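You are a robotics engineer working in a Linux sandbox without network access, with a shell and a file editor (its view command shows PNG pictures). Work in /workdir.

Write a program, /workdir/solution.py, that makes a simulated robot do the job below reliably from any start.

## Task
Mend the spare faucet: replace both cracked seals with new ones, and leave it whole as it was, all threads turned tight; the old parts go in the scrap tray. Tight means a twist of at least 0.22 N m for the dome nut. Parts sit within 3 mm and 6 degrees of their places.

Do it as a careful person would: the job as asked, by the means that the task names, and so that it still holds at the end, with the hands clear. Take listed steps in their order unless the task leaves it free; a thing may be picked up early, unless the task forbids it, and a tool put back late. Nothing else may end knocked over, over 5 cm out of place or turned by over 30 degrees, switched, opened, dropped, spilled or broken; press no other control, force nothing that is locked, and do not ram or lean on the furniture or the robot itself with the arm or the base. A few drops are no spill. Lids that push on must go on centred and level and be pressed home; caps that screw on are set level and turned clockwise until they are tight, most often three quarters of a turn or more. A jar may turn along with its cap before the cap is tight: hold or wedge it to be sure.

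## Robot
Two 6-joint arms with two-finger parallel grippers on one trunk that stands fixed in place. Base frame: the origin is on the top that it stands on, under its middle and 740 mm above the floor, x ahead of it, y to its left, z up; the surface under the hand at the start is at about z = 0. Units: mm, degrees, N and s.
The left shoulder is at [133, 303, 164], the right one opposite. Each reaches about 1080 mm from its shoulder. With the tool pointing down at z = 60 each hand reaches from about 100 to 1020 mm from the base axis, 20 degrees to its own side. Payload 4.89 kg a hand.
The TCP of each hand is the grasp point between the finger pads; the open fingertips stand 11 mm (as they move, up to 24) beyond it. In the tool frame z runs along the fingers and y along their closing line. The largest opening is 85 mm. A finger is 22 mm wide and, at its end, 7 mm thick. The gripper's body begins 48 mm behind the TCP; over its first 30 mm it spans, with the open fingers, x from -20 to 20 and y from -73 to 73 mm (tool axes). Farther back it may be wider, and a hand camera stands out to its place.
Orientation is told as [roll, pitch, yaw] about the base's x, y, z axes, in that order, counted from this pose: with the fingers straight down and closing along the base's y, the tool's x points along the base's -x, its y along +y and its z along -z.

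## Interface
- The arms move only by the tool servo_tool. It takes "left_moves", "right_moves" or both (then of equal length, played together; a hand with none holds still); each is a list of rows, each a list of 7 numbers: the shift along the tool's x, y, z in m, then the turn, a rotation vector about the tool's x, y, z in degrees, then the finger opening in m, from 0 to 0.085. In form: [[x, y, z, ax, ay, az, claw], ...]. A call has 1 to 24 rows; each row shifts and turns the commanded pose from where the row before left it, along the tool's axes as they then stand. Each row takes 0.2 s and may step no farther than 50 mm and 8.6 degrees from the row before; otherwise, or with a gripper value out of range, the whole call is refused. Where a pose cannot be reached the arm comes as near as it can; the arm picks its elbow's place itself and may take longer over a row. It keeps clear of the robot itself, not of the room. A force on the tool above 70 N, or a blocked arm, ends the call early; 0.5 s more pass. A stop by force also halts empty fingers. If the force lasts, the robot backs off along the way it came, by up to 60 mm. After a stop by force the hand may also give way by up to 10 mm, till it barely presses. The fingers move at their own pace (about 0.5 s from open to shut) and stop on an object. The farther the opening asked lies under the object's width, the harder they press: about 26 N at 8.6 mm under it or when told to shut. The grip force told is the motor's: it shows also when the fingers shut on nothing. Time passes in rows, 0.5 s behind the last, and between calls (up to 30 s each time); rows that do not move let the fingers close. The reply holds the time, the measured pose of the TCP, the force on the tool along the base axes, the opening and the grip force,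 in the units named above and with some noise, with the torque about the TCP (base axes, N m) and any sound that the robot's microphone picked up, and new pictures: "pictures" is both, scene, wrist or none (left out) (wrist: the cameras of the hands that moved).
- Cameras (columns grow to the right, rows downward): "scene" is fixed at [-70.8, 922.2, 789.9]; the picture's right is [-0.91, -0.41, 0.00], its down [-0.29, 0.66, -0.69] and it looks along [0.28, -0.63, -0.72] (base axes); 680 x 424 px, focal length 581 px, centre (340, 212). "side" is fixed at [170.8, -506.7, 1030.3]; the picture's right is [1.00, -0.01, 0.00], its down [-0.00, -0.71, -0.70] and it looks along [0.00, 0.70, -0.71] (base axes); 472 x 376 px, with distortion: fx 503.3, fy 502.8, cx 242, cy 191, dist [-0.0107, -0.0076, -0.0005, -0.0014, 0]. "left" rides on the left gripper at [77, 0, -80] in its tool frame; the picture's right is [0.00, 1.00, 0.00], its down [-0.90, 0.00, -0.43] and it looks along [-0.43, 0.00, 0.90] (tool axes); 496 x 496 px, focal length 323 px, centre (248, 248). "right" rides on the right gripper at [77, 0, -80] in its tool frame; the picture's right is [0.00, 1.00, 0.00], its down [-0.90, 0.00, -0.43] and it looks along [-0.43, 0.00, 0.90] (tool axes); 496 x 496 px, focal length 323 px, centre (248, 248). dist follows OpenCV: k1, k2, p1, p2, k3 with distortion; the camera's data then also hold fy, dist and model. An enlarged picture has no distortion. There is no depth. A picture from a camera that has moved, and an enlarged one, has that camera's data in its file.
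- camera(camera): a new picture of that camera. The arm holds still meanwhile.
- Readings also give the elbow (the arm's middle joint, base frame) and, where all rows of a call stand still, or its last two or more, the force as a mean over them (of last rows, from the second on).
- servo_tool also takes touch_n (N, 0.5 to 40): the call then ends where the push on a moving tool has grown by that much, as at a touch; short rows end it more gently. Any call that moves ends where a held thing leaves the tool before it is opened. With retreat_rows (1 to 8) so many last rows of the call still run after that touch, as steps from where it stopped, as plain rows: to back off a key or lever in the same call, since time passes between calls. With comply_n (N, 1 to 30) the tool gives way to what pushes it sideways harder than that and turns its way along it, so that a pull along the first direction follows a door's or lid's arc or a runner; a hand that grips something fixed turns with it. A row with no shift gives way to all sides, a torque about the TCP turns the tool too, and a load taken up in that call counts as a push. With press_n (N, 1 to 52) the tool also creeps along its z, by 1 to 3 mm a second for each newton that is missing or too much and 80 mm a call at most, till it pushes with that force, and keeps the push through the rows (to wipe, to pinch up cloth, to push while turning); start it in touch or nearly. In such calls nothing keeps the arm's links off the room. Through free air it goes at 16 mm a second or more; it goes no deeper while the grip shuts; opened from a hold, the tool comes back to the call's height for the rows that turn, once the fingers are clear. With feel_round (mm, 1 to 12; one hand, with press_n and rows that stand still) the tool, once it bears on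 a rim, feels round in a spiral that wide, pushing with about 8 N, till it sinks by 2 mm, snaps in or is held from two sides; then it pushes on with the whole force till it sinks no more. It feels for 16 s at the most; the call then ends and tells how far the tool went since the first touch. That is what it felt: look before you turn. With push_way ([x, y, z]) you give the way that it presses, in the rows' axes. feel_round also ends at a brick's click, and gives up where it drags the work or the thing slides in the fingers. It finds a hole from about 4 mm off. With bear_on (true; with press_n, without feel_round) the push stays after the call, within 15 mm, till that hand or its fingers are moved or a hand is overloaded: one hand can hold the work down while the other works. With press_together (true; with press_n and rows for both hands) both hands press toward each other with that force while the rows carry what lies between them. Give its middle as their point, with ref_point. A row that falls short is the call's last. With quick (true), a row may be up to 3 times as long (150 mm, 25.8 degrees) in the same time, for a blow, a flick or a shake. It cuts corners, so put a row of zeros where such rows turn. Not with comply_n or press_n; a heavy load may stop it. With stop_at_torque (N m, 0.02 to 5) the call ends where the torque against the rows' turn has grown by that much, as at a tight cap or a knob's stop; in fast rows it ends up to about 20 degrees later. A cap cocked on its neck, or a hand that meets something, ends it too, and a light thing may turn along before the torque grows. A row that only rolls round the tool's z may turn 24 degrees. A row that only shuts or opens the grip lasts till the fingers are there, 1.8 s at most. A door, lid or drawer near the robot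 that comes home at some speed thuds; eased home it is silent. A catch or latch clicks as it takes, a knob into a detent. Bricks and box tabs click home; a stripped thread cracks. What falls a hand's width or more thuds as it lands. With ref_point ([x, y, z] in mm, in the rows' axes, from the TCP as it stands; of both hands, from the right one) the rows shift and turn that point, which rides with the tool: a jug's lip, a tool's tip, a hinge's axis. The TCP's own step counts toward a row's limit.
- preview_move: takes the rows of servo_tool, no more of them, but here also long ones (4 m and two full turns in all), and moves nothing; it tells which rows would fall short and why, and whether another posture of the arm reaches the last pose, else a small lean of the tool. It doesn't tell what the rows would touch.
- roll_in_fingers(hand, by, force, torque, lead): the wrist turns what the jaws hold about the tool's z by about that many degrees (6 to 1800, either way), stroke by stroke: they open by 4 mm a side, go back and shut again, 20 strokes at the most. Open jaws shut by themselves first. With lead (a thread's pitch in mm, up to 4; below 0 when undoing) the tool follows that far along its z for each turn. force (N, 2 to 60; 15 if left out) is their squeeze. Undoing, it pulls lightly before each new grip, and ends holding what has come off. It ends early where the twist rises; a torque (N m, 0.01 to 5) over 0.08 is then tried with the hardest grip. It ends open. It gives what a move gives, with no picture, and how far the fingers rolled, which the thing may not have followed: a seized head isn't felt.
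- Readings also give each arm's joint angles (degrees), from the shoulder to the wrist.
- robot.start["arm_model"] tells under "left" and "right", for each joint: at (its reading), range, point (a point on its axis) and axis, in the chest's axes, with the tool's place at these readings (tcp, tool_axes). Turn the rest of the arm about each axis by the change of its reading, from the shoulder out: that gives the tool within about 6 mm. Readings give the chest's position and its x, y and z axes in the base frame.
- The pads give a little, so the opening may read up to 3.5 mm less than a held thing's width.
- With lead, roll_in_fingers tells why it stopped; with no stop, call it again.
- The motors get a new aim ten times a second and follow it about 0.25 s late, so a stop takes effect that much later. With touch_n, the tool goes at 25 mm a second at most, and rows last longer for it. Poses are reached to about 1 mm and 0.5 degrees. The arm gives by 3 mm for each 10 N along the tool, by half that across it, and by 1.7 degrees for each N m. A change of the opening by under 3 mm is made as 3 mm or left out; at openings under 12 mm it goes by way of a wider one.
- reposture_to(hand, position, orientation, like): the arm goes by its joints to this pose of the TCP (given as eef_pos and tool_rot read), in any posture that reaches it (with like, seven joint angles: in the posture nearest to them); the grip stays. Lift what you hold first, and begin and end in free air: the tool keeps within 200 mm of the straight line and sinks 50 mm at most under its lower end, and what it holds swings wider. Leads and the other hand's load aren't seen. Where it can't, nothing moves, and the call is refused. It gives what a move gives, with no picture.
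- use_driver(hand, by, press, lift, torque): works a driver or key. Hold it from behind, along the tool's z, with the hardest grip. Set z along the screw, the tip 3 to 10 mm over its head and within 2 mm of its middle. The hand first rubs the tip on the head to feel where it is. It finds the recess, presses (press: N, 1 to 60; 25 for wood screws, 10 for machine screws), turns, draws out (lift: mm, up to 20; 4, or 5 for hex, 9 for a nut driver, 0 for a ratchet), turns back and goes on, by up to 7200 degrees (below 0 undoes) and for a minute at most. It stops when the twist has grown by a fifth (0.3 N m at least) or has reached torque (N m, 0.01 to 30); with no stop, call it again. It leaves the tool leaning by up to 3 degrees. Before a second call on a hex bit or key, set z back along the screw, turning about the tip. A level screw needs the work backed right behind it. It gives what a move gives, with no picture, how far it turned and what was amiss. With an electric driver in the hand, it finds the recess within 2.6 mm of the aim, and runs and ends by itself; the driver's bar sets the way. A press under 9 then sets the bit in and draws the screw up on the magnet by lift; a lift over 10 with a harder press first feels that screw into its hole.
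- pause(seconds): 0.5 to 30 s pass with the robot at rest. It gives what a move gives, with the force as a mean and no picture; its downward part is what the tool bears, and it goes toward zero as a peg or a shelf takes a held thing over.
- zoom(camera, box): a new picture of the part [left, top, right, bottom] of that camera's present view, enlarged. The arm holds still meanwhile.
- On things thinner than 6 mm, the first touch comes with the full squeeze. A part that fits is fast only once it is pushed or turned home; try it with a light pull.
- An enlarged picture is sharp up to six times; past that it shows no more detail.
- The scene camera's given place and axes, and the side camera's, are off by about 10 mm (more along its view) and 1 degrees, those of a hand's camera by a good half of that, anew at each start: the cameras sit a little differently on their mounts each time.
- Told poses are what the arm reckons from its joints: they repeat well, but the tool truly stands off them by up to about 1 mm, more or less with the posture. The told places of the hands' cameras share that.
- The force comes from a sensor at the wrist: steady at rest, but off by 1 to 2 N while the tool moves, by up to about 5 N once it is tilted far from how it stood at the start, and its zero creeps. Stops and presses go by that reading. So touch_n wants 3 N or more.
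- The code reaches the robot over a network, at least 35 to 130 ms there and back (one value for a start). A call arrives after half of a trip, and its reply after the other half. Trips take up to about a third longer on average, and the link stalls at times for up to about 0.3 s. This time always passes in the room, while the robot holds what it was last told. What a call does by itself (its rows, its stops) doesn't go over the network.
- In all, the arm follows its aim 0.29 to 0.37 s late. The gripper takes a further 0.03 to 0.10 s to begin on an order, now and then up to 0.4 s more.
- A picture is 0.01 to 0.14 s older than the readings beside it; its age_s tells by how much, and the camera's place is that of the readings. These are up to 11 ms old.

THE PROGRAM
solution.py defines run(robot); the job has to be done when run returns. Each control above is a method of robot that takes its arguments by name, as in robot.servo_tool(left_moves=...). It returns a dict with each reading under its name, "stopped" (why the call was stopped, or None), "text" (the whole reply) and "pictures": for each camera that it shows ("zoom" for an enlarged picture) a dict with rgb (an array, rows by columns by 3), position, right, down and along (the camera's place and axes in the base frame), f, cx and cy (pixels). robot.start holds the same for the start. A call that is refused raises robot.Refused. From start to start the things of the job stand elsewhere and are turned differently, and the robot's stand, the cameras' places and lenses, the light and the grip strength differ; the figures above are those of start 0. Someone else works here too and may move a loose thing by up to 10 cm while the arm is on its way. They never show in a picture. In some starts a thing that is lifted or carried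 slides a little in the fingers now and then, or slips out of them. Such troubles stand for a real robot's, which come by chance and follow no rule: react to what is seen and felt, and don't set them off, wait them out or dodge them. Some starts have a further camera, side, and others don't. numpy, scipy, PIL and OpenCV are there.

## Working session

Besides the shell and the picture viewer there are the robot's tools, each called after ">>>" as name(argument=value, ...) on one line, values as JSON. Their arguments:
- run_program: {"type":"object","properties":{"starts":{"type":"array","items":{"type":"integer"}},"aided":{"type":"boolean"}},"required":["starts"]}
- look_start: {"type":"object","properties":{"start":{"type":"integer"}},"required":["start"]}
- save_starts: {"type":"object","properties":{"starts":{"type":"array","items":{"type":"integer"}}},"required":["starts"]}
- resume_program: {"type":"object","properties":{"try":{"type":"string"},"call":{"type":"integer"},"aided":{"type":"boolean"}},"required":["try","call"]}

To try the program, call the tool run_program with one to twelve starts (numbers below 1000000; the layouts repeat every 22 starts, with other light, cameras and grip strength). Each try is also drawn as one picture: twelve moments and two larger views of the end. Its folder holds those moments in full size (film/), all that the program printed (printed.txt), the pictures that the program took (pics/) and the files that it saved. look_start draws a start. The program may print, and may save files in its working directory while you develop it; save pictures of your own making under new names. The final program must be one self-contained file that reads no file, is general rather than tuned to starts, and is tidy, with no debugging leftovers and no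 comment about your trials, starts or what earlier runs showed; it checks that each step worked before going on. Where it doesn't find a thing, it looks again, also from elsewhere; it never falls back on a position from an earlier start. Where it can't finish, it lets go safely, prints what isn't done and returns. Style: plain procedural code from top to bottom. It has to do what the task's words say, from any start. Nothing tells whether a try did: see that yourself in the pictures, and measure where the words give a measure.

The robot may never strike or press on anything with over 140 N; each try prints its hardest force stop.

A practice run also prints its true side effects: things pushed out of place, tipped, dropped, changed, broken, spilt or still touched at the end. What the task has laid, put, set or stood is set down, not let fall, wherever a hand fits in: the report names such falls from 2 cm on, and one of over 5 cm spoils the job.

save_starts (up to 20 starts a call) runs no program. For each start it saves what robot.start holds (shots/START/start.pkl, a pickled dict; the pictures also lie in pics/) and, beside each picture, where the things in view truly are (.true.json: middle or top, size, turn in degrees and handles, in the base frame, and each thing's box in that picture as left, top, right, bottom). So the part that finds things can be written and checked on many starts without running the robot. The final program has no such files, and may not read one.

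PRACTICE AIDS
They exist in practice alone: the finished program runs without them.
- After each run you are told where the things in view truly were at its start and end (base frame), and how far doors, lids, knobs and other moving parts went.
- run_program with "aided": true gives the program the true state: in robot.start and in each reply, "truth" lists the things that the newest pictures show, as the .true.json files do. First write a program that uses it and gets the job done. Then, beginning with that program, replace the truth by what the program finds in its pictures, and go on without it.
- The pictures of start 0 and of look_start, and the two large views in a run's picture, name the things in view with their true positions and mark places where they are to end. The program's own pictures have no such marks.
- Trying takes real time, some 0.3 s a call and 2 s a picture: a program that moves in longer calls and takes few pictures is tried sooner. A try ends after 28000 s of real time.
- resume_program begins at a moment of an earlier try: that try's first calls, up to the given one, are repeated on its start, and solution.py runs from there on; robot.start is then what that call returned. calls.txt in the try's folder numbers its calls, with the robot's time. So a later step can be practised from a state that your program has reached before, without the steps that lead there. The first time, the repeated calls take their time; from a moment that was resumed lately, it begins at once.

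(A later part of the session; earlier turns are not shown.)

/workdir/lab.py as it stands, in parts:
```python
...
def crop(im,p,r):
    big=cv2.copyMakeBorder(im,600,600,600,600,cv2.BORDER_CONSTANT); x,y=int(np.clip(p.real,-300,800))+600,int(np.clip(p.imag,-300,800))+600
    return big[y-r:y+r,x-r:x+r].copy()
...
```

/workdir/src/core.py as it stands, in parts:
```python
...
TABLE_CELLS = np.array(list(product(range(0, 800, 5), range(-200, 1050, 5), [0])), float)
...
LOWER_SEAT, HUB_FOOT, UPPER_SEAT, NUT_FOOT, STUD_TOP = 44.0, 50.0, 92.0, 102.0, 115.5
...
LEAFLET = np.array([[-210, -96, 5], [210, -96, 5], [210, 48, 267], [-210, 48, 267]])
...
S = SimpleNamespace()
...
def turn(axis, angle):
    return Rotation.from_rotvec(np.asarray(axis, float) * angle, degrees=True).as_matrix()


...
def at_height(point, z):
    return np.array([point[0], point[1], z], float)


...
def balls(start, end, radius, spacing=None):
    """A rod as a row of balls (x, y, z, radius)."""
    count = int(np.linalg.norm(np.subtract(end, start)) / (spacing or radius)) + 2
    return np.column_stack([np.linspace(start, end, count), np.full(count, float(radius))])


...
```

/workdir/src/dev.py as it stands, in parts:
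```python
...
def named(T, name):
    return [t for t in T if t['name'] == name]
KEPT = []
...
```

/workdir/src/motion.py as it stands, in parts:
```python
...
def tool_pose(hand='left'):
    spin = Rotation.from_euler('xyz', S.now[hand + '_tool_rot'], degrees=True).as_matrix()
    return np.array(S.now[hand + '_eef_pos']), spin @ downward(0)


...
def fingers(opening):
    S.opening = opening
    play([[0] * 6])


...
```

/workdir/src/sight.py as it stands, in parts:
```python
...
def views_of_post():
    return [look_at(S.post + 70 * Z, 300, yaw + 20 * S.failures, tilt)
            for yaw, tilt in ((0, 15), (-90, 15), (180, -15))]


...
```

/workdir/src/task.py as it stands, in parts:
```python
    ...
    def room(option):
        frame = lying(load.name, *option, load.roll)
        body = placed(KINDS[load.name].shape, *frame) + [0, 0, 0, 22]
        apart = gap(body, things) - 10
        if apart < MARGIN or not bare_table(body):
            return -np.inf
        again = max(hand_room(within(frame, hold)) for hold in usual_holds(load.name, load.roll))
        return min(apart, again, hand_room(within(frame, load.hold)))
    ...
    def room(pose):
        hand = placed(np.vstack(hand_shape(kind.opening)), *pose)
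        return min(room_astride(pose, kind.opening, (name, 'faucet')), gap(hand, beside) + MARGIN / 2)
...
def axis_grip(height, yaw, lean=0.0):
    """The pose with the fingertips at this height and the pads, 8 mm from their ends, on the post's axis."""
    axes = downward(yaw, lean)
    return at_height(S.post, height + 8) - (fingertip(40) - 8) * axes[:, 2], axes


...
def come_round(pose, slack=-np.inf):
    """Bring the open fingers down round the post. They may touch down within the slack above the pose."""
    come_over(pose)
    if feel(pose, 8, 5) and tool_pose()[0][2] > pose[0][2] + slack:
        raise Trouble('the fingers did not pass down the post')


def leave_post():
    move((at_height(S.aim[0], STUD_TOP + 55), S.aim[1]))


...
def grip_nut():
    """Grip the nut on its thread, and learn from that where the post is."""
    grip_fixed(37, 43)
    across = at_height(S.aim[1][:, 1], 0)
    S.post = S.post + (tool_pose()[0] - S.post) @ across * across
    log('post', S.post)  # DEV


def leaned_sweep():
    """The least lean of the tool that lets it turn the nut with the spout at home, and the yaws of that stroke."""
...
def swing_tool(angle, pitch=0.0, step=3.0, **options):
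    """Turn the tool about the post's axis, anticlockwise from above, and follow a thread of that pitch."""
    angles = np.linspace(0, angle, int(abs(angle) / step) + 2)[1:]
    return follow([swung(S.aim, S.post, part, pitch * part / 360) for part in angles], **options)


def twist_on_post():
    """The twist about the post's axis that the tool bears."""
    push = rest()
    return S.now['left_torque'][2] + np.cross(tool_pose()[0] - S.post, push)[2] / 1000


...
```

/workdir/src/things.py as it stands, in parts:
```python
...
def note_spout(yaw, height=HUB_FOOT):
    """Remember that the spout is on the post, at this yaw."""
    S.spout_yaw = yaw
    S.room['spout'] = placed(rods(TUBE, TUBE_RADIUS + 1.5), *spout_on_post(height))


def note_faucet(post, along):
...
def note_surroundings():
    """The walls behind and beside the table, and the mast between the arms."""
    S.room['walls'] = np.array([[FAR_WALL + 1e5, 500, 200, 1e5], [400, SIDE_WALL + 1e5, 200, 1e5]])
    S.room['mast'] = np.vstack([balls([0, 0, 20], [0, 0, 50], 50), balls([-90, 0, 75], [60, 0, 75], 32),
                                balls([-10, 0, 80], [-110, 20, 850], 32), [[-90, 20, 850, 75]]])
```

>>> run_program(starts=[232,255,234,235,236,237,238,239,240,241,242,244], aided=false)

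```text
start 232: the program ran to its end; ended at 870 s after 536 calls; force stops 0; side effects: none; picture: runs/097_start232/film.png
truly, at the start (base frame, mm): seal middle [175.0, 320.0, 5.0], turned 129.0 degrees; swivel spout middle [226.0, 455.0, 89.0], turned -114.0 degrees; seal middle [31.0, 171.0, 5.0], turned -10.0 degrees; dome nut middle [255.0, 520.0, 115.0], turned -90.0 degrees; cracked seal middle [255.0, 520.0, 97.0], turned -90.0 degrees; fix scrap top [312.0, 261.0, 4.0], turned -94.0 degrees; spares block middle [250.0, 45.0, 10.0], turned -90.0 degrees; vent cap middle [315.0, -175.0, 8.0], turned -90.0 degrees; scrap tray middle [312.0, 261.0, 11.0], turned -94.0 degrees; seedling pot middle [240.0, -215.0, 24.0], turned -90.0 degrees; leaflet middle [598.0, 294.0, 133.0], turned -84.0 degrees; seedling pot middle [313.0, -255.0, 24.0], turned -90.0 degrees
truly, at the end (base frame, mm): swivel spout middle [226.0, 455.0, 89.0], turned -115.0 degrees; seal middle [256.0, 520.0, 97.0], turned -71.0 degrees; dome nut middle [255.0, 520.0, 115.0], turned -89.0 degrees; cracked seal middle [319.0, 284.0, 9.0], turned -75.0 degrees; cracked seal middle [317.0, 233.0, 9.0], turned -23.0 degrees; fix scrap top [312.0, 259.0, 4.0], turned -94.0 degrees; scrap tray middle [312.0, 259.0, 11.0], turned -94.0 degrees; leaflet middle [598.0, 294.0, 133.0], turned -84.0 degrees; spares block middle [250.0, 45.0, 10.0], turned -90.0 degrees; seedling pot middle [313.0, -335.0, 24.0], turned -90.0 degrees; seedling pot middle [313.0, -255.0, 24.0], turned -90.0 degrees; pot deck middle [435.0, -325.0, 13.0], turned -90.0 degrees; seedling pot middle [240.0, -375.0, 24.0], turned -90.0 degrees; seedling pot middle [240.0, -295.0, 24.0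], turned -90.0 degrees; leaflet middle [629.0, -500.0, 133.0], turned -90.0 degrees
The faucet is mended.

start 255: the program ran to its end; ended at 874 s after 500 calls; force stops 0; side effects: none; picture: runs/097_start255/film.png
truly, at the start (base frame, mm): seal middle [170.0, 367.0, 5.0], turned 100.0 degrees; swivel spout middle [226.0, 555.0, 89.0], turned -114.0 degrees; seal middle [235.0, 278.0, 5.0], turned 71.0 degrees; dome nut middle [255.0, 620.0, 115.0], turned -90.0 degrees; cracked seal middle [255.0, 620.0, 97.0], turned -90.0 degrees; fix scrap top [302.0, 415.0, 4.0], turned 36.0 degrees; leaflet middle [516.0, 275.0, 133.0], turned -91.0 degrees; pot deck middle [435.0, -225.0, 13.0], turned -90.0 degrees; seedling pot middle [313.0, -155.0, 24.0], turned -90.0 degrees
truly, at the end (base frame, mm): seal middle [255.0, 620.0, 49.0], turned 87.0 degrees; swivel spout middle [227.0, 555.0, 89.0], turned -114.0 degrees; seal middle [256.0, 620.0, 97.0], turned 77.0 degrees; dome nut middle [255.0, 620.0, 115.0], turned -155.0 degrees; cracked seal middle [286.0, 398.0, 9.0], turned -16.0 degrees; cracked seal middle [324.0, 425.0, 9.0], turned 162.0 degrees; fix scrap top [302.0, 415.0, 4.0], turned 36.0 degrees; scrap tray middle [302.0, 415.0, 11.0], turned 36.0 degrees; leaflet middle [516.0, 275.0, 133.0], turned -91.0 degrees; spares block middle [250.0, 145.0, 10.0], turned -90.0 degrees; leaflet middle [630.0, -400.0, 133.0], turned -90.0 degrees; seedling pot middle [313.0, -235.0, 24.0], turned -90.0 degrees; propagator trough middle [270.0, -440.0, 30.0], turned -90.0 degrees; seedling pot middle [240.0, -275.0, 24.0], turned -90.0 degrees; pot deck middle [435.0, -225.0, 13.0], turned -90.0 degrees
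The faucet is mended.

start 234: the program ran to its end; ended at 816 s after 499 calls; force stops 0; side effects: none; picture: runs/097_start234/film.png
truly, at the start (base frame, mm): seal middle [212.0, 191.0, 5.0], turned -64.0 degrees; swivel spout middle [226.0, 455.0, 89.0], turned -114.0 degrees; seal middle [346.0, 91.0, 5.0], turned 82.0 degrees; dome nut middle [255.0, 520.0, 115.0], turned -90.0 degrees; fix scrap top [347.0, 335.0, 4.0], turned -90.0 degrees; leaflet middle [552.0, 302.0, 133.0], turned -84.0 degrees; spares block middle [250.0, 45.0, 10.0], turned -90.0 degrees; scrap tray middle [347.0, 335.0, 11.0], turned -90.0 degrees
truly, at the end (base frame, mm): swivel spout middle [225.0, 456.0, 89.0], turned -116.0 degrees; seal middle [256.0, 520.0, 97.0], turned 17.0 degrees; dome nut middle [255.0, 520.0, 115.0], turned 166.0 degrees; cracked seal middle [352.0, 356.0, 9.0], turned -75.0 degrees; cracked seal middle [351.0, 309.0, 9.0], turned 0.0 degrees; fix scrap top [347.0, 334.0, 4.0], turned -90.0 degrees; leaflet middle [552.0, 302.0, 133.0], turned -84.0 degrees; scrap tray middle [347.0, 334.0, 11.0], turned -90.0 degrees; spares block middle [250.0, 45.0, 10.0], turned -90.0 degrees; seedling pot middle [313.0, -335.0, 24.0], turned -90.0 degrees; seedling pot middle [313.0, -255.0, 24.0], turned -90.0 degrees; pot deck middle [435.0, -325.0, 13.0], turned -90.0 degrees; seedling pot middle [240.0, -375.0, 24.0], turned -90.0 degrees; seedling pot middle [240.0, -295.0, 24.0], turned -90.0 degrees; leaflet middle [629.0, -500.0, 133.0], turned -90.0 degrees
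The faucet is mended.

start 235: the program ran to its end; ended at 923 s after 565 calls; force stops 0; side effects: none; picture: runs/097_start235/film.png
truly, at the start (base frame, mm): seal middle [347.0, 113.0, 5.0], turned -28.0 degrees; swivel spout middle [226.0, 455.0, 89.0], turned -114.0 degrees; seal middle [103.0, 179.0, 5.0], turned -150.0 degrees; dome nut middle [255.0, 520.0, 115.0], turned -90.0 degrees; cracked seal middle [255.0, 520.0, 97.0], turned -90.0 degrees; fix scrap top [164.0, 304.0, 4.0], turned -179.0 degrees; spares block middle [250.0, 45.0, 10.0], turned -90.0 degrees; leaflet middle [587.0, 252.0, 133.0], turned -99.0 degrees
truly, at the end (base frame, mm): seal middle [255.0, 520.0, 49.0], turned -67.0 degrees; swivel spout middle [226.0, 455.0, 89.0], turned -115.0 degrees; seal middle [256.0, 520.0, 97.0], turned -172.0 degrees; dome nut middle [255.0, 520.0, 115.0], turned -91.0 degrees; cracked seal middle [139.0, 300.0, 9.0], turned -76.0 degrees; cracked seal middle [190.0, 300.0, 9.0], turned -18.0 degrees; fix scrap top [163.0, 304.0, 4.0], turned -179.0 degrees; scrap tray middle [163.0, 304.0, 11.0], turned -179.0 degrees; spares block middle [250.0, 45.0, 10.0], turned -90.0 degrees; leaflet middle [587.0, 252.0, 133.0], turned -99.0 degrees; seedling pot middle [313.0, -335.0, 24.0], turned -90.0 degrees; seedling pot middle [313.0, -255.0, 24.0], turned -90.0 degrees; pot deck middle [435.0, -325.0, 13.0], turned -90.0 degrees; seedling pot middle [240.0, -375.0, 24.0], turned -90.0 degrees; seedling pot middle [240.0, -295.0, 24.0], turned -90.0 degrees; leaflet middle [629.0, -500.0, 133.0], turned -90.0 degrees
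Trying to fit the upper new seal: the new seal is not in the fingers
The faucet is mended.

start 236: the program ran to its end; ended at 834 s after 489 calls; force stops 1, the hardest at 70 N; side effects: none; picture: runs/097_start236/film.png
truly, at the start (base frame, mm): seal middle [323.0, 191.0, 5.0], turned 120.0 degrees; swivel spout middle [226.0, 455.0, 89.0], turned -114.0 degrees; seal middle [162.0, 50.0, 5.0], turned 6.0 degrees; dome nut middle [255.0, 520.0, 115.0], turned -90.0 degrees; cracked seal middle [255.0, 520.0, 97.0], turned -90.0 degrees; fix scrap top [181.0, 221.0, 4.0], turned 165.0 degrees; spares block middle [250.0, 45.0, 10.0], turned -90.0 degrees; leaflet middle [550.0, 307.0, 133.0], turned -77.0 degrees; vent cap middle [315.0, -175.0, 8.0], turned -90.0 degrees; scrap tray middle [181.0, 221.0, 11.0], turned 165.0 degrees; seedling pot middle [240.0, -215.0, 24.0], turned -90.0 degrees; seedling pot middle [313.0, -255.0, 24.0], turned -90.0 degrees
truly, at the end (base frame, mm): seal middle [256.0, 520.0, 97.0], turned 46.0 degrees; swivel spout middle [226.0, 455.0, 89.0], turned -115.0 degrees; seal middle [255.0, 519.0, 49.0], turned 21.0 degrees; dome nut middle [255.0, 520.0, 115.0], turned -68.0 degrees; cracked seal middle [158.0, 223.0, 9.0], turned 0.0 degrees; cracked seal middle [203.0, 209.0, 9.0], turned -22.0 degrees; fix scrap top [182.0, 221.0, 4.0], turned 165.0 degrees; scrap tray middle [182.0, 221.0, 11.0], turned 165.0 degrees; spares block middle [250.0, 45.0, 10.0], turned -90.0 degrees; leaflet middle [550.0, 307.0, 133.0], turned -77.0 degrees; seedling pot middle [313.0, -335.0, 24.0], turned -90.0 degrees; seedling pot middle [313.0, -255.0, 24.0], turned -90.0 degrees; pot deck middle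 [435.0, -325.0, 13.0], turned -90.0 degrees; seedling pot middle [240.0, -375.0, 24.0], turned -90.0 degrees; seedling pot middle [240.0, -295.0, 24.0], turned -90.0 degrees; leaflet middle [630.0, -500.0, 133.0], turned -90.0 degrees
The faucet is mended.

start 237: the program ran to its end; ended at 834 s after 490 calls; force stops 1, the hardest at 70 N; side effects: none; picture: runs/097_start237/film.png
truly, at the start (base frame, mm): seal middle [140.0, 133.0, 5.0], turned 69.0 degrees; swivel spout middle [226.0, 555.0, 89.0], turned -114.0 degrees; seal middle [390.0, 116.0, 5.0], turned 90.0 degrees; dome nut middle [255.0, 620.0, 115.0], turned -90.0 degrees; cracked seal middle [255.0, 620.0, 97.0], turned -90.0 degrees; fix scrap top [229.0, 354.0, 4.0], turned -56.0 degrees; vent cap middle [315.0, -75.0, 8.0], turned -90.0 degrees; leaflet middle [564.0, 328.0, 133.0], turned -94.0 degrees; seedling pot middle [313.0, -155.0, 24.0], turned -90.0 degrees
truly, at the end (base frame, mm): seal middle [256.0, 620.0, 97.0], turned 48.0 degrees; swivel spout middle [227.0, 555.0, 89.0], turned -114.0 degrees; seal middle [255.0, 619.0, 49.0], turned 88.0 degrees; dome nut middle [255.0, 620.0, 115.0], turned -179.0 degrees; cracked seal middle [219.0, 376.0, 9.0], turned -132.0 degrees; cracked seal middle [247.0, 336.0, 9.0], turned -124.0 degrees; fix scrap top [229.0, 354.0, 4.0], turned -56.0 degrees; scrap tray middle [229.0, 354.0, 11.0], turned -56.0 degrees; spares block middle [250.0, 145.0, 10.0], turned -90.0 degrees; leaflet middle [564.0, 328.0, 133.0], turned -94.0 degrees; leaflet middle [630.0, -400.0, 133.0], turned -90.0 degrees; seedling pot middle [313.0, -235.0, 24.0], turned -90.0 degrees; propagator trough middle [270.0,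 -440.0, 30.0], turned -90.0 degrees; seedling pot middle [240.0, -275.0, 24.0], turned -90.0 degrees; pot deck middle [435.0, -225.0, 13.0], turned -90.0 degrees; vent cap middle [315.0, -75.0, 8.0], turned -90.0 degrees
The faucet is mended.

start 238: the program ran to its end; ended at 761 s after 444 calls; force stops 0; side effects: none; picture: runs/097_start238/film.png
truly, at the start (base frame, mm): seal middle [340.0, 251.0, 5.0], turned -21.0 degrees; swivel spout middle [226.0, 555.0, 89.0], turned -114.0 degrees; seal middle [104.0, 144.0, 5.0], turned 166.0 degrees; dome nut middle [255.0, 620.0, 115.0], turned -90.0 degrees; cracked seal middle [255.0, 620.0, 97.0], turned -90.0 degrees; fix scrap top [199.0, 324.0, 4.0], turned 41.0 degrees; leaflet middle [572.0, 332.0, 133.0], turned -102.0 degrees; vent cap middle [315.0, -75.0, 8.0], turned -90.0 degrees; pot deck middle [435.0, -225.0, 13.0], turned -90.0 degrees
truly, at the end (base frame, mm): seal middle [255.0, 619.0, 49.0], turned -36.0 degrees; swivel spout middle [227.0, 555.0, 89.0], turned -114.0 degrees; dome nut middle [255.0, 620.0, 115.0], turned -172.0 degrees; cracked seal middle [186.0, 308.0, 9.0], turned -79.0 degrees; cracked seal middle [219.0, 338.0, 9.0], turned -62.0 degrees; fix scrap top [200.0, 324.0, 4.0], turned 41.0 degrees; scrap tray middle [200.0, 324.0, 11.0], turned 41.0 degrees; spares block middle [250.0, 145.0, 10.0], turned -90.0 degrees; leaflet middle [572.0, 332.0, 133.0], turned -102.0 degrees; leaflet middle [630.0, -400.0, 133.0], turned -90.0 degrees; vent cap middle [315.0, -75.0, 8.0], turned -90.0 degrees; seedling pot middle [313.0, -235.0, 24.0], turned -90.0 degrees; propagator trough middle [270.0, -440.0, 30.0], turned -90.0 degrees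; seedling pot middle [240.0, -275.0, 24.0], turned -90.0 degrees; seedling pot middle [240.0, -115.0, 24.0], turned -90.0 degrees; pot deck middle [435.0, -225.0, 13.0], turned -90.0 degrees
The faucet is mended.

start 239: the program ran to its end; ended at 1027 s after 563 calls; force stops 1, the hardest at 70 N; side effects: none; picture: runs/097_start239/film.png
truly, at the start (base frame, mm): seal middle [207.0, 427.0, 5.0], turned 160.0 degrees; swivel spout middle [226.0, 555.0, 89.0], turned -114.0 degrees; seal middle [259.0, 300.0, 5.0], turned 120.0 degrees; dome nut middle [255.0, 620.0, 115.0], turned -90.0 degrees; cracked seal middle [255.0, 620.0, 97.0], turned -90.0 degrees; fix scrap top [141.0, 181.0, 4.0], turned 89.0 degrees; vent cap middle [315.0, -75.0, 8.0], turned -90.0 degrees; pot deck middle [435.0, -225.0, 13.0], turned -90.0 degrees; seedling pot middle [313.0, -155.0, 24.0], turned -90.0 degrees; leaflet middle [491.0, 410.0, 133.0], turned -86.0 degrees; spares block middle [250.0, 145.0, 10.0], turned -90.0 degrees
truly, at the end (base frame, mm): seal middle [255.0, 620.0, 49.0], turned 34.0 degrees; swivel spout middle [227.0, 555.0, 89.0], turned -113.0 degrees; seal middle [256.0, 620.0, 97.0], turned 101.0 degrees; dome nut middle [255.0, 620.0, 115.0], turned 134.0 degrees; cracked seal middle [147.0, 206.0, 9.0], turned -106.0 degrees; cracked seal middle [147.0, 156.0, 9.0], turned -67.0 degrees; fix scrap top [141.0, 181.0, 4.0], turned 89.0 degrees; scrap tray middle [141.0, 181.0, 11.0], turned 89.0 degrees; spares block middle [250.0, 145.0, 10.0], turned -90.0 degrees; seedling pot middle [240.0, -115.0, 24.0], turned -90.0 degrees; vent cap middle [315.0, -75.0, 8.0], turned -90.0 degrees; leaflet middle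 [630.0, -400.0, 133.0], turned -90.0 degrees; seedling pot middle [313.0, -155.0, 24.0], turned -90.0 degrees; seedling pot middle [240.0, -195.0, 24.0], turned -90.0 degrees; seedling pot middle [313.0, -235.0, 24.0], turned -90.0 degrees; propagator trough middle [270.0, -440.0, 30.0], turned -90.0 degrees
Trying to put the dome nut on: the nut is not in the fingers
Trying to put the dome nut on: the nut is not in the fingers
The faucet is mended.

start 240: the program ran to its end; ended at 1035 s after 605 calls; force stops 0; side effects: none; picture: runs/097_start240/film.png
truly, at the start (base frame, mm): seal middle [365.0, 87.0, 5.0], turned -174.0 degrees; swivel spout middle [226.0, 455.0, 89.0], turned -114.0 degrees; seal middle [167.0, 227.0, 5.0], turned 115.0 degrees; dome nut middle [255.0, 520.0, 115.0], turned -90.0 degrees; cracked seal middle [255.0, 520.0, 97.0], turned -90.0 degrees; fix scrap top [288.0, 204.0, 4.0], turned -23.0 degrees; leaflet middle [572.0, 330.0, 133.0], turned -84.0 degrees
truly, at the end (base frame, mm): seal middle [256.0, 520.0, 97.0], turned 109.0 degrees; swivel spout middle [226.0, 455.0, 89.0], turned -115.0 degrees; dome nut middle [255.0, 520.0, 115.0], turned 100.0 degrees; cracked seal middle [264.0, 207.0, 9.0], turned -75.0 degrees; cracked seal middle [309.0, 189.0, 9.0], turned -27.0 degrees; fix scrap top [288.0, 203.0, 4.0], turned -23.0 degrees; scrap tray middle [288.0, 203.0, 11.0], turned -23.0 degrees; leaflet middle [572.0, 330.0, 133.0], turned -84.0 degrees; spares block middle [250.0, 45.0, 10.0], turned -90.0 degrees; seedling pot middle [313.0, -335.0, 24.0], turned -90.0 degrees; seedling pot middle [313.0, -255.0, 24.0], turned -90.0 degrees; pot deck middle [435.0, -325.0,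 13.0], turned -90.0 degrees; seedling pot middle [240.0, -375.0, 24.0], turned -90.0 degrees; seedling pot middle [240.0, -295.0, 24.0], turned -90.0 degrees; leaflet middle [629.0, -500.0, 133.0], turned -90.0 degrees
Trying to fit the lower new seal: the new seal is not in the fingers
Trying to put the spout on: the spout is not in the fingers
Trying to put the dome nut on: the nut is not in the fingers
The faucet is mended.

start 241: the program ran to its end; ended at 837 s after 497 calls; force stops 0; side effects: none; picture: runs/097_start241/film.png
truly, at the start (base frame, mm): seal middle [97.0, 91.0, 5.0], turned 124.0 degrees; swivel spout middle [226.0, 455.0, 89.0], turned -114.0 degrees; seal middle [214.0, -73.0, 5.0], turned 0.0 degrees; dome nut middle [255.0, 520.0, 115.0], turned -90.0 degrees; fix scrap top [226.0, 246.0, 4.0], turned -151.0 degrees; leaflet middle [455.0, 307.0, 133.0], turned -93.0 degrees; spares block middle [250.0, 45.0, 10.0], turned -90.0 degrees; vent cap middle [315.0, -175.0, 8.0], turned -90.0 degrees; scrap tray middle [226.0, 246.0, 11.0], turned -151.0 degrees; seedling pot middle [240.0, -215.0, 24.0], turned -90.0 degrees; seedling pot middle [313.0, -255.0, 24.0], turned -90.0 degrees
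truly, at the end (base frame, mm): seal middle [255.0, 520.0, 49.0], turned 84.0 degrees; swivel spout middle [225.0, 456.0, 89.0], turned -115.0 degrees; seal middle [256.0, 520.0, 97.0], turned -66.0 degrees; dome nut middle [255.0, 520.0, 115.0], turned 141.0 degrees; cracked seal middle [208.0, 229.0, 9.0], turned -90.0 degrees; cracked seal middle [248.0, 252.0, 9.0], turned -48.0 degrees; fix scrap top [226.0, 246.0, 4.0], turned -151.0 degrees; scrap tray middle [226.0, 246.0, 11.0], turned -151.0 degrees; leaflet middle [455.0, 307.0, 133.0], turned -93.0 degrees; spares block middle [250.0, 45.0, 10.0], turned -90.0 degrees; seedling pot middle [313.0, -335.0, 24.0], turned -90.0 degrees; seedling pot middle [313.0, -255.0, 24.0], turned -90.0 degrees; pot deck middle [435.0, -325.0, 13.0], turned -90.0 degrees; seedling pot middle [240.0, -375.0, 24.0], turned -90.0 degrees; seedling pot middle [240.0, -295.0, 24.0], turned -90.0 degrees; leaflet middle [629.0, -500.0, 133.0], turned -90.0 degrees
The faucet is mended.

start 242: the program ran to its end; ended at 871 s after 520 calls; force stops 0; side effects: none; picture: runs/097_start242/film.png
truly, at the start (base frame, mm): seal middle [78.0, 102.0, 5.0], turned 112.0 degrees; swivel spout middle [226.0, 455.0, 89.0], turned -114.0 degrees; seal middle [356.0, 307.0, 5.0], turned 36.0 degrees; dome nut middle [255.0, 520.0, 115.0], turned -90.0 degrees; cracked seal middle [255.0, 520.0, 97.0], turned -90.0 degrees; fix scrap top [138.0, 256.0, 4.0], turned -43.0 degrees; leaflet middle [577.0, 265.0, 133.0], turned -99.0 degrees; spares block middle [250.0, 45.0, 10.0], turned -90.0 degrees
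truly, at the end (base frame, mm): seal middle [255.0, 519.0, 49.0], turned 86.0 degrees; swivel spout middle [226.0, 455.0, 89.0], turned -115.0 degrees; seal middle [256.0, 520.0, 97.0], turned -40.0 degrees; dome nut middle [255.0, 520.0, 115.0], turned -128.0 degrees; cracked seal middle [118.0, 270.0, 9.0], turned 16.0 degrees; cracked seal middle [151.0, 237.0, 9.0], turned -16.0 degrees; fix scrap top [138.0, 256.0, 4.0], turned -43.0 degrees; scrap tray middle [138.0, 256.0, 11.0], turned -43.0 degrees; spares block middle [250.0, 45.0, 10.0], turned -90.0 degrees; seedling pot middle [313.0, -335.0, 24.0], turned -90.0 degrees; seedling pot middle [313.0, -255.0, 24.0], turned -90.0 degrees; leaflet middle [577.0, 265.0, 133.0], turned -99.0 degrees; pot deck middle [435.0, -325.0, 13.0], turned -90.0 degrees; seedling pot middle [240.0, -375.0, 24.0], turned -90.0 degrees; seedling pot middle [240.0, -295.0, 24.0], turned -90.0 degrees; leaflet middle [629.0, -500.0, 133.0], turned -90.0 degrees
The faucet is mended.

start 244: the program ran to its end; ended at 926 s after 527 calls; force stops 0; side effects: none; picture: runs/097_start244/film.png
truly, at the start (base frame, mm): seal middle [391.0, 203.0, 5.0], turned -143.0 degrees; swivel spout middle [226.0, 455.0, 89.0], turned -114.0 degrees; seal middle [360.0, 386.0, 5.0], turned -31.0 degrees; dome nut middle [255.0, 520.0, 115.0], turned -90.0 degrees; cracked seal middle [255.0, 520.0, 97.0], turned -90.0 degrees; fix scrap top [147.0, 213.0, 4.0], turned -99.0 degrees; spares block middle [250.0, 45.0, 10.0], turned -90.0 degrees; leaflet middle [571.0, 267.0, 133.0], turned -83.0 degrees; vent cap middle [315.0, -175.0, 8.0], turned -90.0 degrees; scrap tray middle [147.0, 213.0, 11.0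], turned -99.0 degrees; seedling pot middle [240.0, -215.0, 24.0], turned -90.0 degrees
truly, at the end (base frame, mm): seal middle [256.0, 520.0, 97.0], turned 140.0 degrees; swivel spout middle [227.0, 455.0, 89.0], turned -114.0 degrees; seal middle [255.0, 519.0, 49.0], turned -59.0 degrees; dome nut middle [255.0, 520.0, 115.0], turned -102.0 degrees; cracked seal middle [155.0, 238.0, 9.0], turned -164.0 degrees; cracked seal middle [147.0, 191.0, 9.0], turned -25.0 degrees; fix scrap top [147.0, 213.0, 4.0], turned -99.0 degrees; scrap tray middle [147.0, 213.0, 11.0], turned -99.0 degrees; spares block middle [250.0, 45.0, 10.0], turned -90.0 degrees; leaflet middle [571.0, 267.0, 133.0], turned -83.0 degrees; seedling pot middle [313.0, -335.0, 24.0], turned -90.0 degrees; seedling pot middle [313.0, -255.0, 24.0], turned -90.0 degrees; pot deck middle [435.0, -325.0, 13.0], turned -90.0 degrees; seedling pot middle [240.0, -375.0, 24.0], turned -90.0 degrees; seedling pot middle [240.0, -295.0, 24.0], turned -90.0 degrees; leaflet middle [629.0, -500.0, 133.0], turned -90.0 degrees
The faucet is mended.
```

```bash
cd /workdir && cmp solution.py final_d.py && cmp solution.py runs/097_start244/solution.py && echo same; cat runs/097_*/printed.txt | sort | uniq -c; python - <<'EOF'
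from PIL import Image
ims=[Image.open(f'runs/097_start{s}/film.png').convert('RGB').crop((0,600,640,1000)) for s in (232,234,238,240)]
o=Image.new('RGB',(1280,800))
for i,m in enumerate(ims): o.paste(m,(i%2*640,i//2*400))
o.save('ends097.png')
EOF
for s in 232 234 236 237 238 239 240; do echo $s $(tail -1 runs/097_start$s/calls.txt); done
```

```text
same
     12 The faucet is mended.
      1 Trying to fit the lower new seal: the new seal is not in the fingers
      1 Trying to fit the upper new seal: the new seal is not in the fingers
      3 Trying to put the dome nut on: the nut is not in the fingers
      1 Trying to put the spout on: the spout is not in the fingers
232 536 869.5 s servo_tool
234 499 815.5 s servo_tool
236 489 833.9 s servo_tool
237 490 834.0 s servo_tool
238 444 760.7 s servo_tool
239 563 1027.1 s servo_tool
240 605 1035.0 s servo_tool
```

View /workdir/ends097.png

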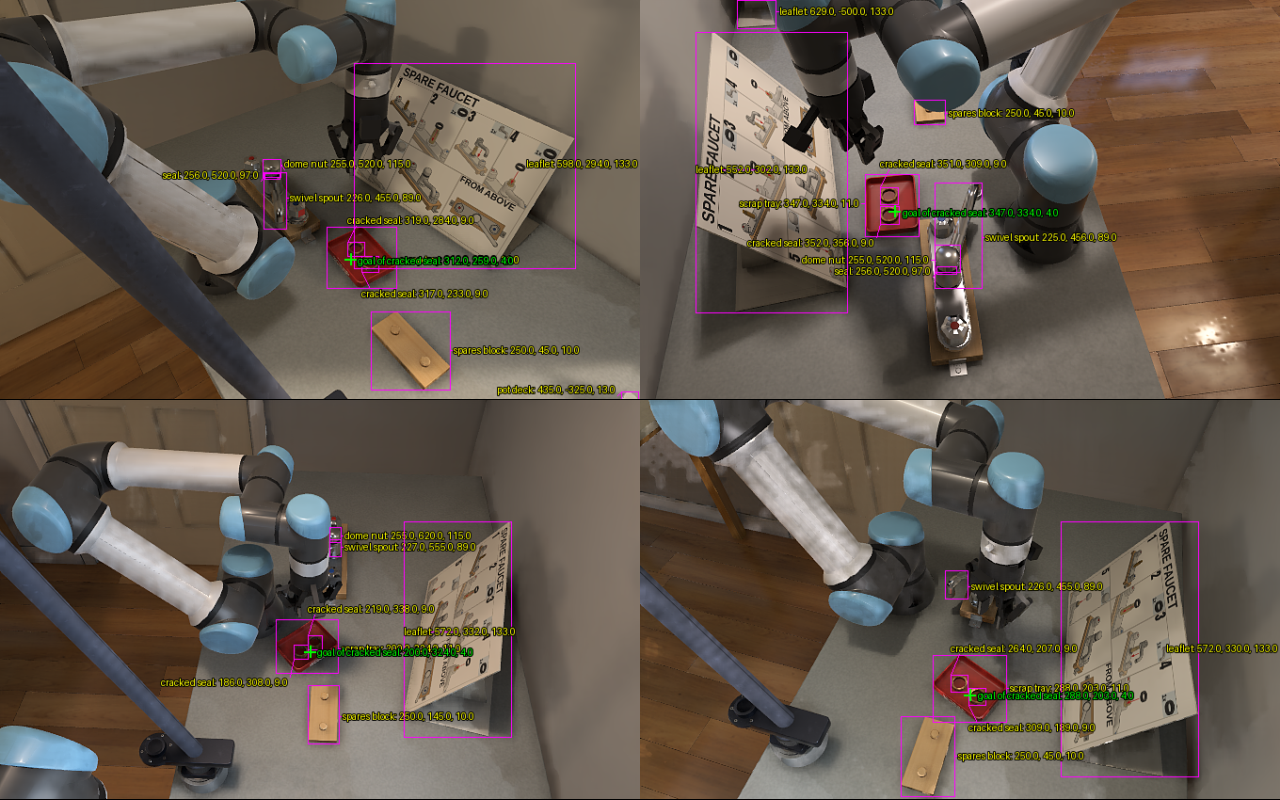

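```bash
cd /workdir && cat > src/exp5.py <<'EOF'


def run(robot):
    S.robot, S.now, S.opening, S.load, S.failures = robot, robot.start, robot.start['left_gripper_width'], None, 0
    S.room, S.places, S.views = {}, defaultdict(list), []
    S.mount_error, S.bare = np.zeros(6), np.zeros(len(TABLE_CELLS), bool)
    S.shoulder = np.array([60, 420, 164.1]); S.aim = tool_pose()
    T = [t for c in ('scene', 'left') for t in robot.camera(camera=c).get('truth', [])]
    spout = named(T, 'swivel spout')[0]['centre']
    note_surroundings(); note_faucet(np.array([255.0, 520.0 if spout[1] < 500 else 620.0, 0]), Y); note_spout(-114.0)
    for l in named(T, 'leaflet'):
        if l['centre'][1] > 0:
            corners = at_height(l['centre'], 0) + LEAFLET @ turn(Z, l['yaw']).T
            S.room['leaflet'] = np.vstack([balls(*e, 14, 20) for e in np.linspace(corners[[0, 3]], corners[[1, 2]], 22)])
    views_of_post()
    print('seals', sorted({(tuple(t['centre']), t['tilt']) for k in KEPT for t in named(k['truth'], 'seal')}))
    lean, low, high = leaned_sweep()
    fingers(54)
    come_round(axis_grip(NUT_FOOT, high, lean))
    zero = np.mean([twist_on_post() for _ in range(4)])
    grip_nut()
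    out = []
    for k in range(8):
        swing_tool(-1.0)
        twist = np.mean([twist_on_post() for _ in range(3)]) - zero
        yaw = [t['yaw'] for t in named(robot.camera(camera='left').get('truth', []), 'dome nut')]
        out.append((k + 1, round(float(twist), 2), yaw))
    print('hand turned, twist, nut yaw:', out)
    fingers(54); leave_post()
EOF
cat src/core.py src/things.py src/motion.py src/sight.py src/dev.py src/task.py src/exp5.py > solution.py
```

```text
(no output)
```

>>> resume_program(try="runs/097_start238", call=444, aided=true)

```text
start 238: the program ran to its end; ended at 835 s after 62 calls; force stops 0; side effects: none; picture: runs/098_start238/film.png
truly, at the start (base frame, mm): seal middle [340.0, 251.0, 5.0], turned -21.0 degrees; swivel spout middle [226.0, 555.0, 89.0], turned -114.0 degrees; seal middle [104.0, 144.0, 5.0], turned 166.0 degrees; dome nut middle [255.0, 620.0, 115.0], turned -90.0 degrees; cracked seal middle [255.0, 620.0, 97.0], turned -90.0 degrees; fix scrap top [199.0, 324.0, 4.0], turned 41.0 degrees; leaflet middle [572.0, 332.0, 133.0], turned -102.0 degrees; vent cap middle [315.0, -75.0, 8.0], turned -90.0 degrees; pot deck middle [435.0, -225.0, 13.0], turned -90.0 degrees
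truly, at the end (base frame, mm): seal middle [255.0, 619.0, 49.0], turned -36.0 degrees; swivel spout middle [227.0, 555.0, 89.0], turned -114.0 degrees; seal middle [256.0, 620.0, 97.0], turned 135.0 degrees; dome nut middle [255.0, 620.0, 115.0], turned -173.0 degrees; cracked seal middle [186.0, 308.0, 9.0], turned -79.0 degrees; cracked seal middle [219.0, 338.0, 9.0], turned -62.0 degrees; fix scrap top [200.0, 324.0, 4.0], turned 41.0 degrees; scrap tray middle [200.0, 324.0, 11.0], turned 41.0 degrees; leaflet middle [630.0, -400.0, 133.0], turned -90.0 degrees; leaflet middle [572.0, 332.0, 133.0], turned -102.0 degrees; seedling pot middle [313.0, -235.0, 24.0], turned -90.0 degrees; propagator trough middle [270.0, -440.0, 30.0], turned -90.0 degrees; seedling pot middle [240.0, -275.0, 24.0], turned -90.0 degrees; pot deck middle [435.0, -225.0, 13.0], turned -90.0 degrees
seals [((255.0, 619.0, 49.0), 0), ((256.0, 620.0, 97.0), 0)]
hand turned, twist, nut yaw: [(1, 0.19, [-172.0]), (2, 0.32, [-173.0]), (3, -0.11, [-173.0]), (4, 0.24, [-173.0]), (5, -0.02, [-173.0]), (6, -0.1, [-173.0]), (7, -0.1, [-173.0]), (8, 0.01, [-173.0])]
```

>>> resume_program(try="runs/097_start240", call=605, aided=true)

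```text
start 240: the program ran to its end; ended at 1102 s after 65 calls; force stops 0; side effects: none; picture: runs/099_start240/film.png
truly, at the start (base frame, mm): seal middle [365.0, 87.0, 5.0], turned -174.0 degrees; swivel spout middle [226.0, 455.0, 89.0], turned -114.0 degrees; seal middle [167.0, 227.0, 5.0], turned 115.0 degrees; dome nut middle [255.0, 520.0, 115.0], turned -90.0 degrees; cracked seal middle [255.0, 520.0, 97.0], turned -90.0 degrees; fix scrap top [288.0, 204.0, 4.0], turned -23.0 degrees; leaflet middle [572.0, 330.0, 133.0], turned -84.0 degrees
truly, at the end (base frame, mm): seal middle [256.0, 520.0, 97.0], turned 109.0 degrees; swivel spout middle [226.0, 455.0, 89.0], turned -115.0 degrees; dome nut middle [255.0, 520.0, 115.0], turned 98.0 degrees; cracked seal middle [264.0, 207.0, 9.0], turned -75.0 degrees; cracked seal middle [309.0, 189.0, 9.0], turned -27.0 degrees; fix scrap top [288.0, 203.0, 4.0], turned -23.0 degrees; scrap tray middle [288.0, 203.0, 11.0], turned -23.0 degrees; leaflet middle [572.0, 330.0, 133.0], turned -84.0 degrees; seedling pot middle [313.0, -335.0, 24.0], turned -90.0 degrees; seedling pot middle [313.0, -255.0, 24.0], turned -90.0 degrees; pot deck middle [435.0, -325.0, 13.0], turned -90.0 degrees; seedling pot middle [240.0, -375.0, 24.0], turned -90.0 degrees; seedling pot middle [240.0, -295.0, 24.0], turned -90.0 degrees; leaflet middle [629.0, -500.0, 133.0], turned -90.0 degrees
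seals [((256.0, 520.0, 97.0), 0)]
hand turned, twist, nut yaw: [(1, 0.23, [100.0]), (2, 0.38, [99.0]), (3, 0.31, [99.0]), (4, 0.12, [99.0]), (5, 0.29, [99.0]), (6, 0.17, [98.0]), (7, 0.35, [98.0]), (8, 0.34, [98.0])]
```

```bash
cd /workdir && cp solution.py probe_end.py && cp final_d.py solution.py
```

```text
(no output)
```

```bash
cd /workdir && cmp solution.py final_d.py && echo same && wc -l solution.py && python3 -c "import ast;ast.parse(open('solution.py').read());print('parses')" && grep -n -i -E "open\(|pickle|np\.load|imread|truth|imwrite|DEV" solution.py | head
```

```text
same
1869 solution.py
parses
759:def is_open(name, places):
793:    fits = fits_at(name, views, origins[is_open(name, origins)], rolls, 3 + int(reach / 30))
795:            if fit.worth > 1 and has_colour_of(name, views, fit) and is_open(name, fit.middle[None])[0]]
```

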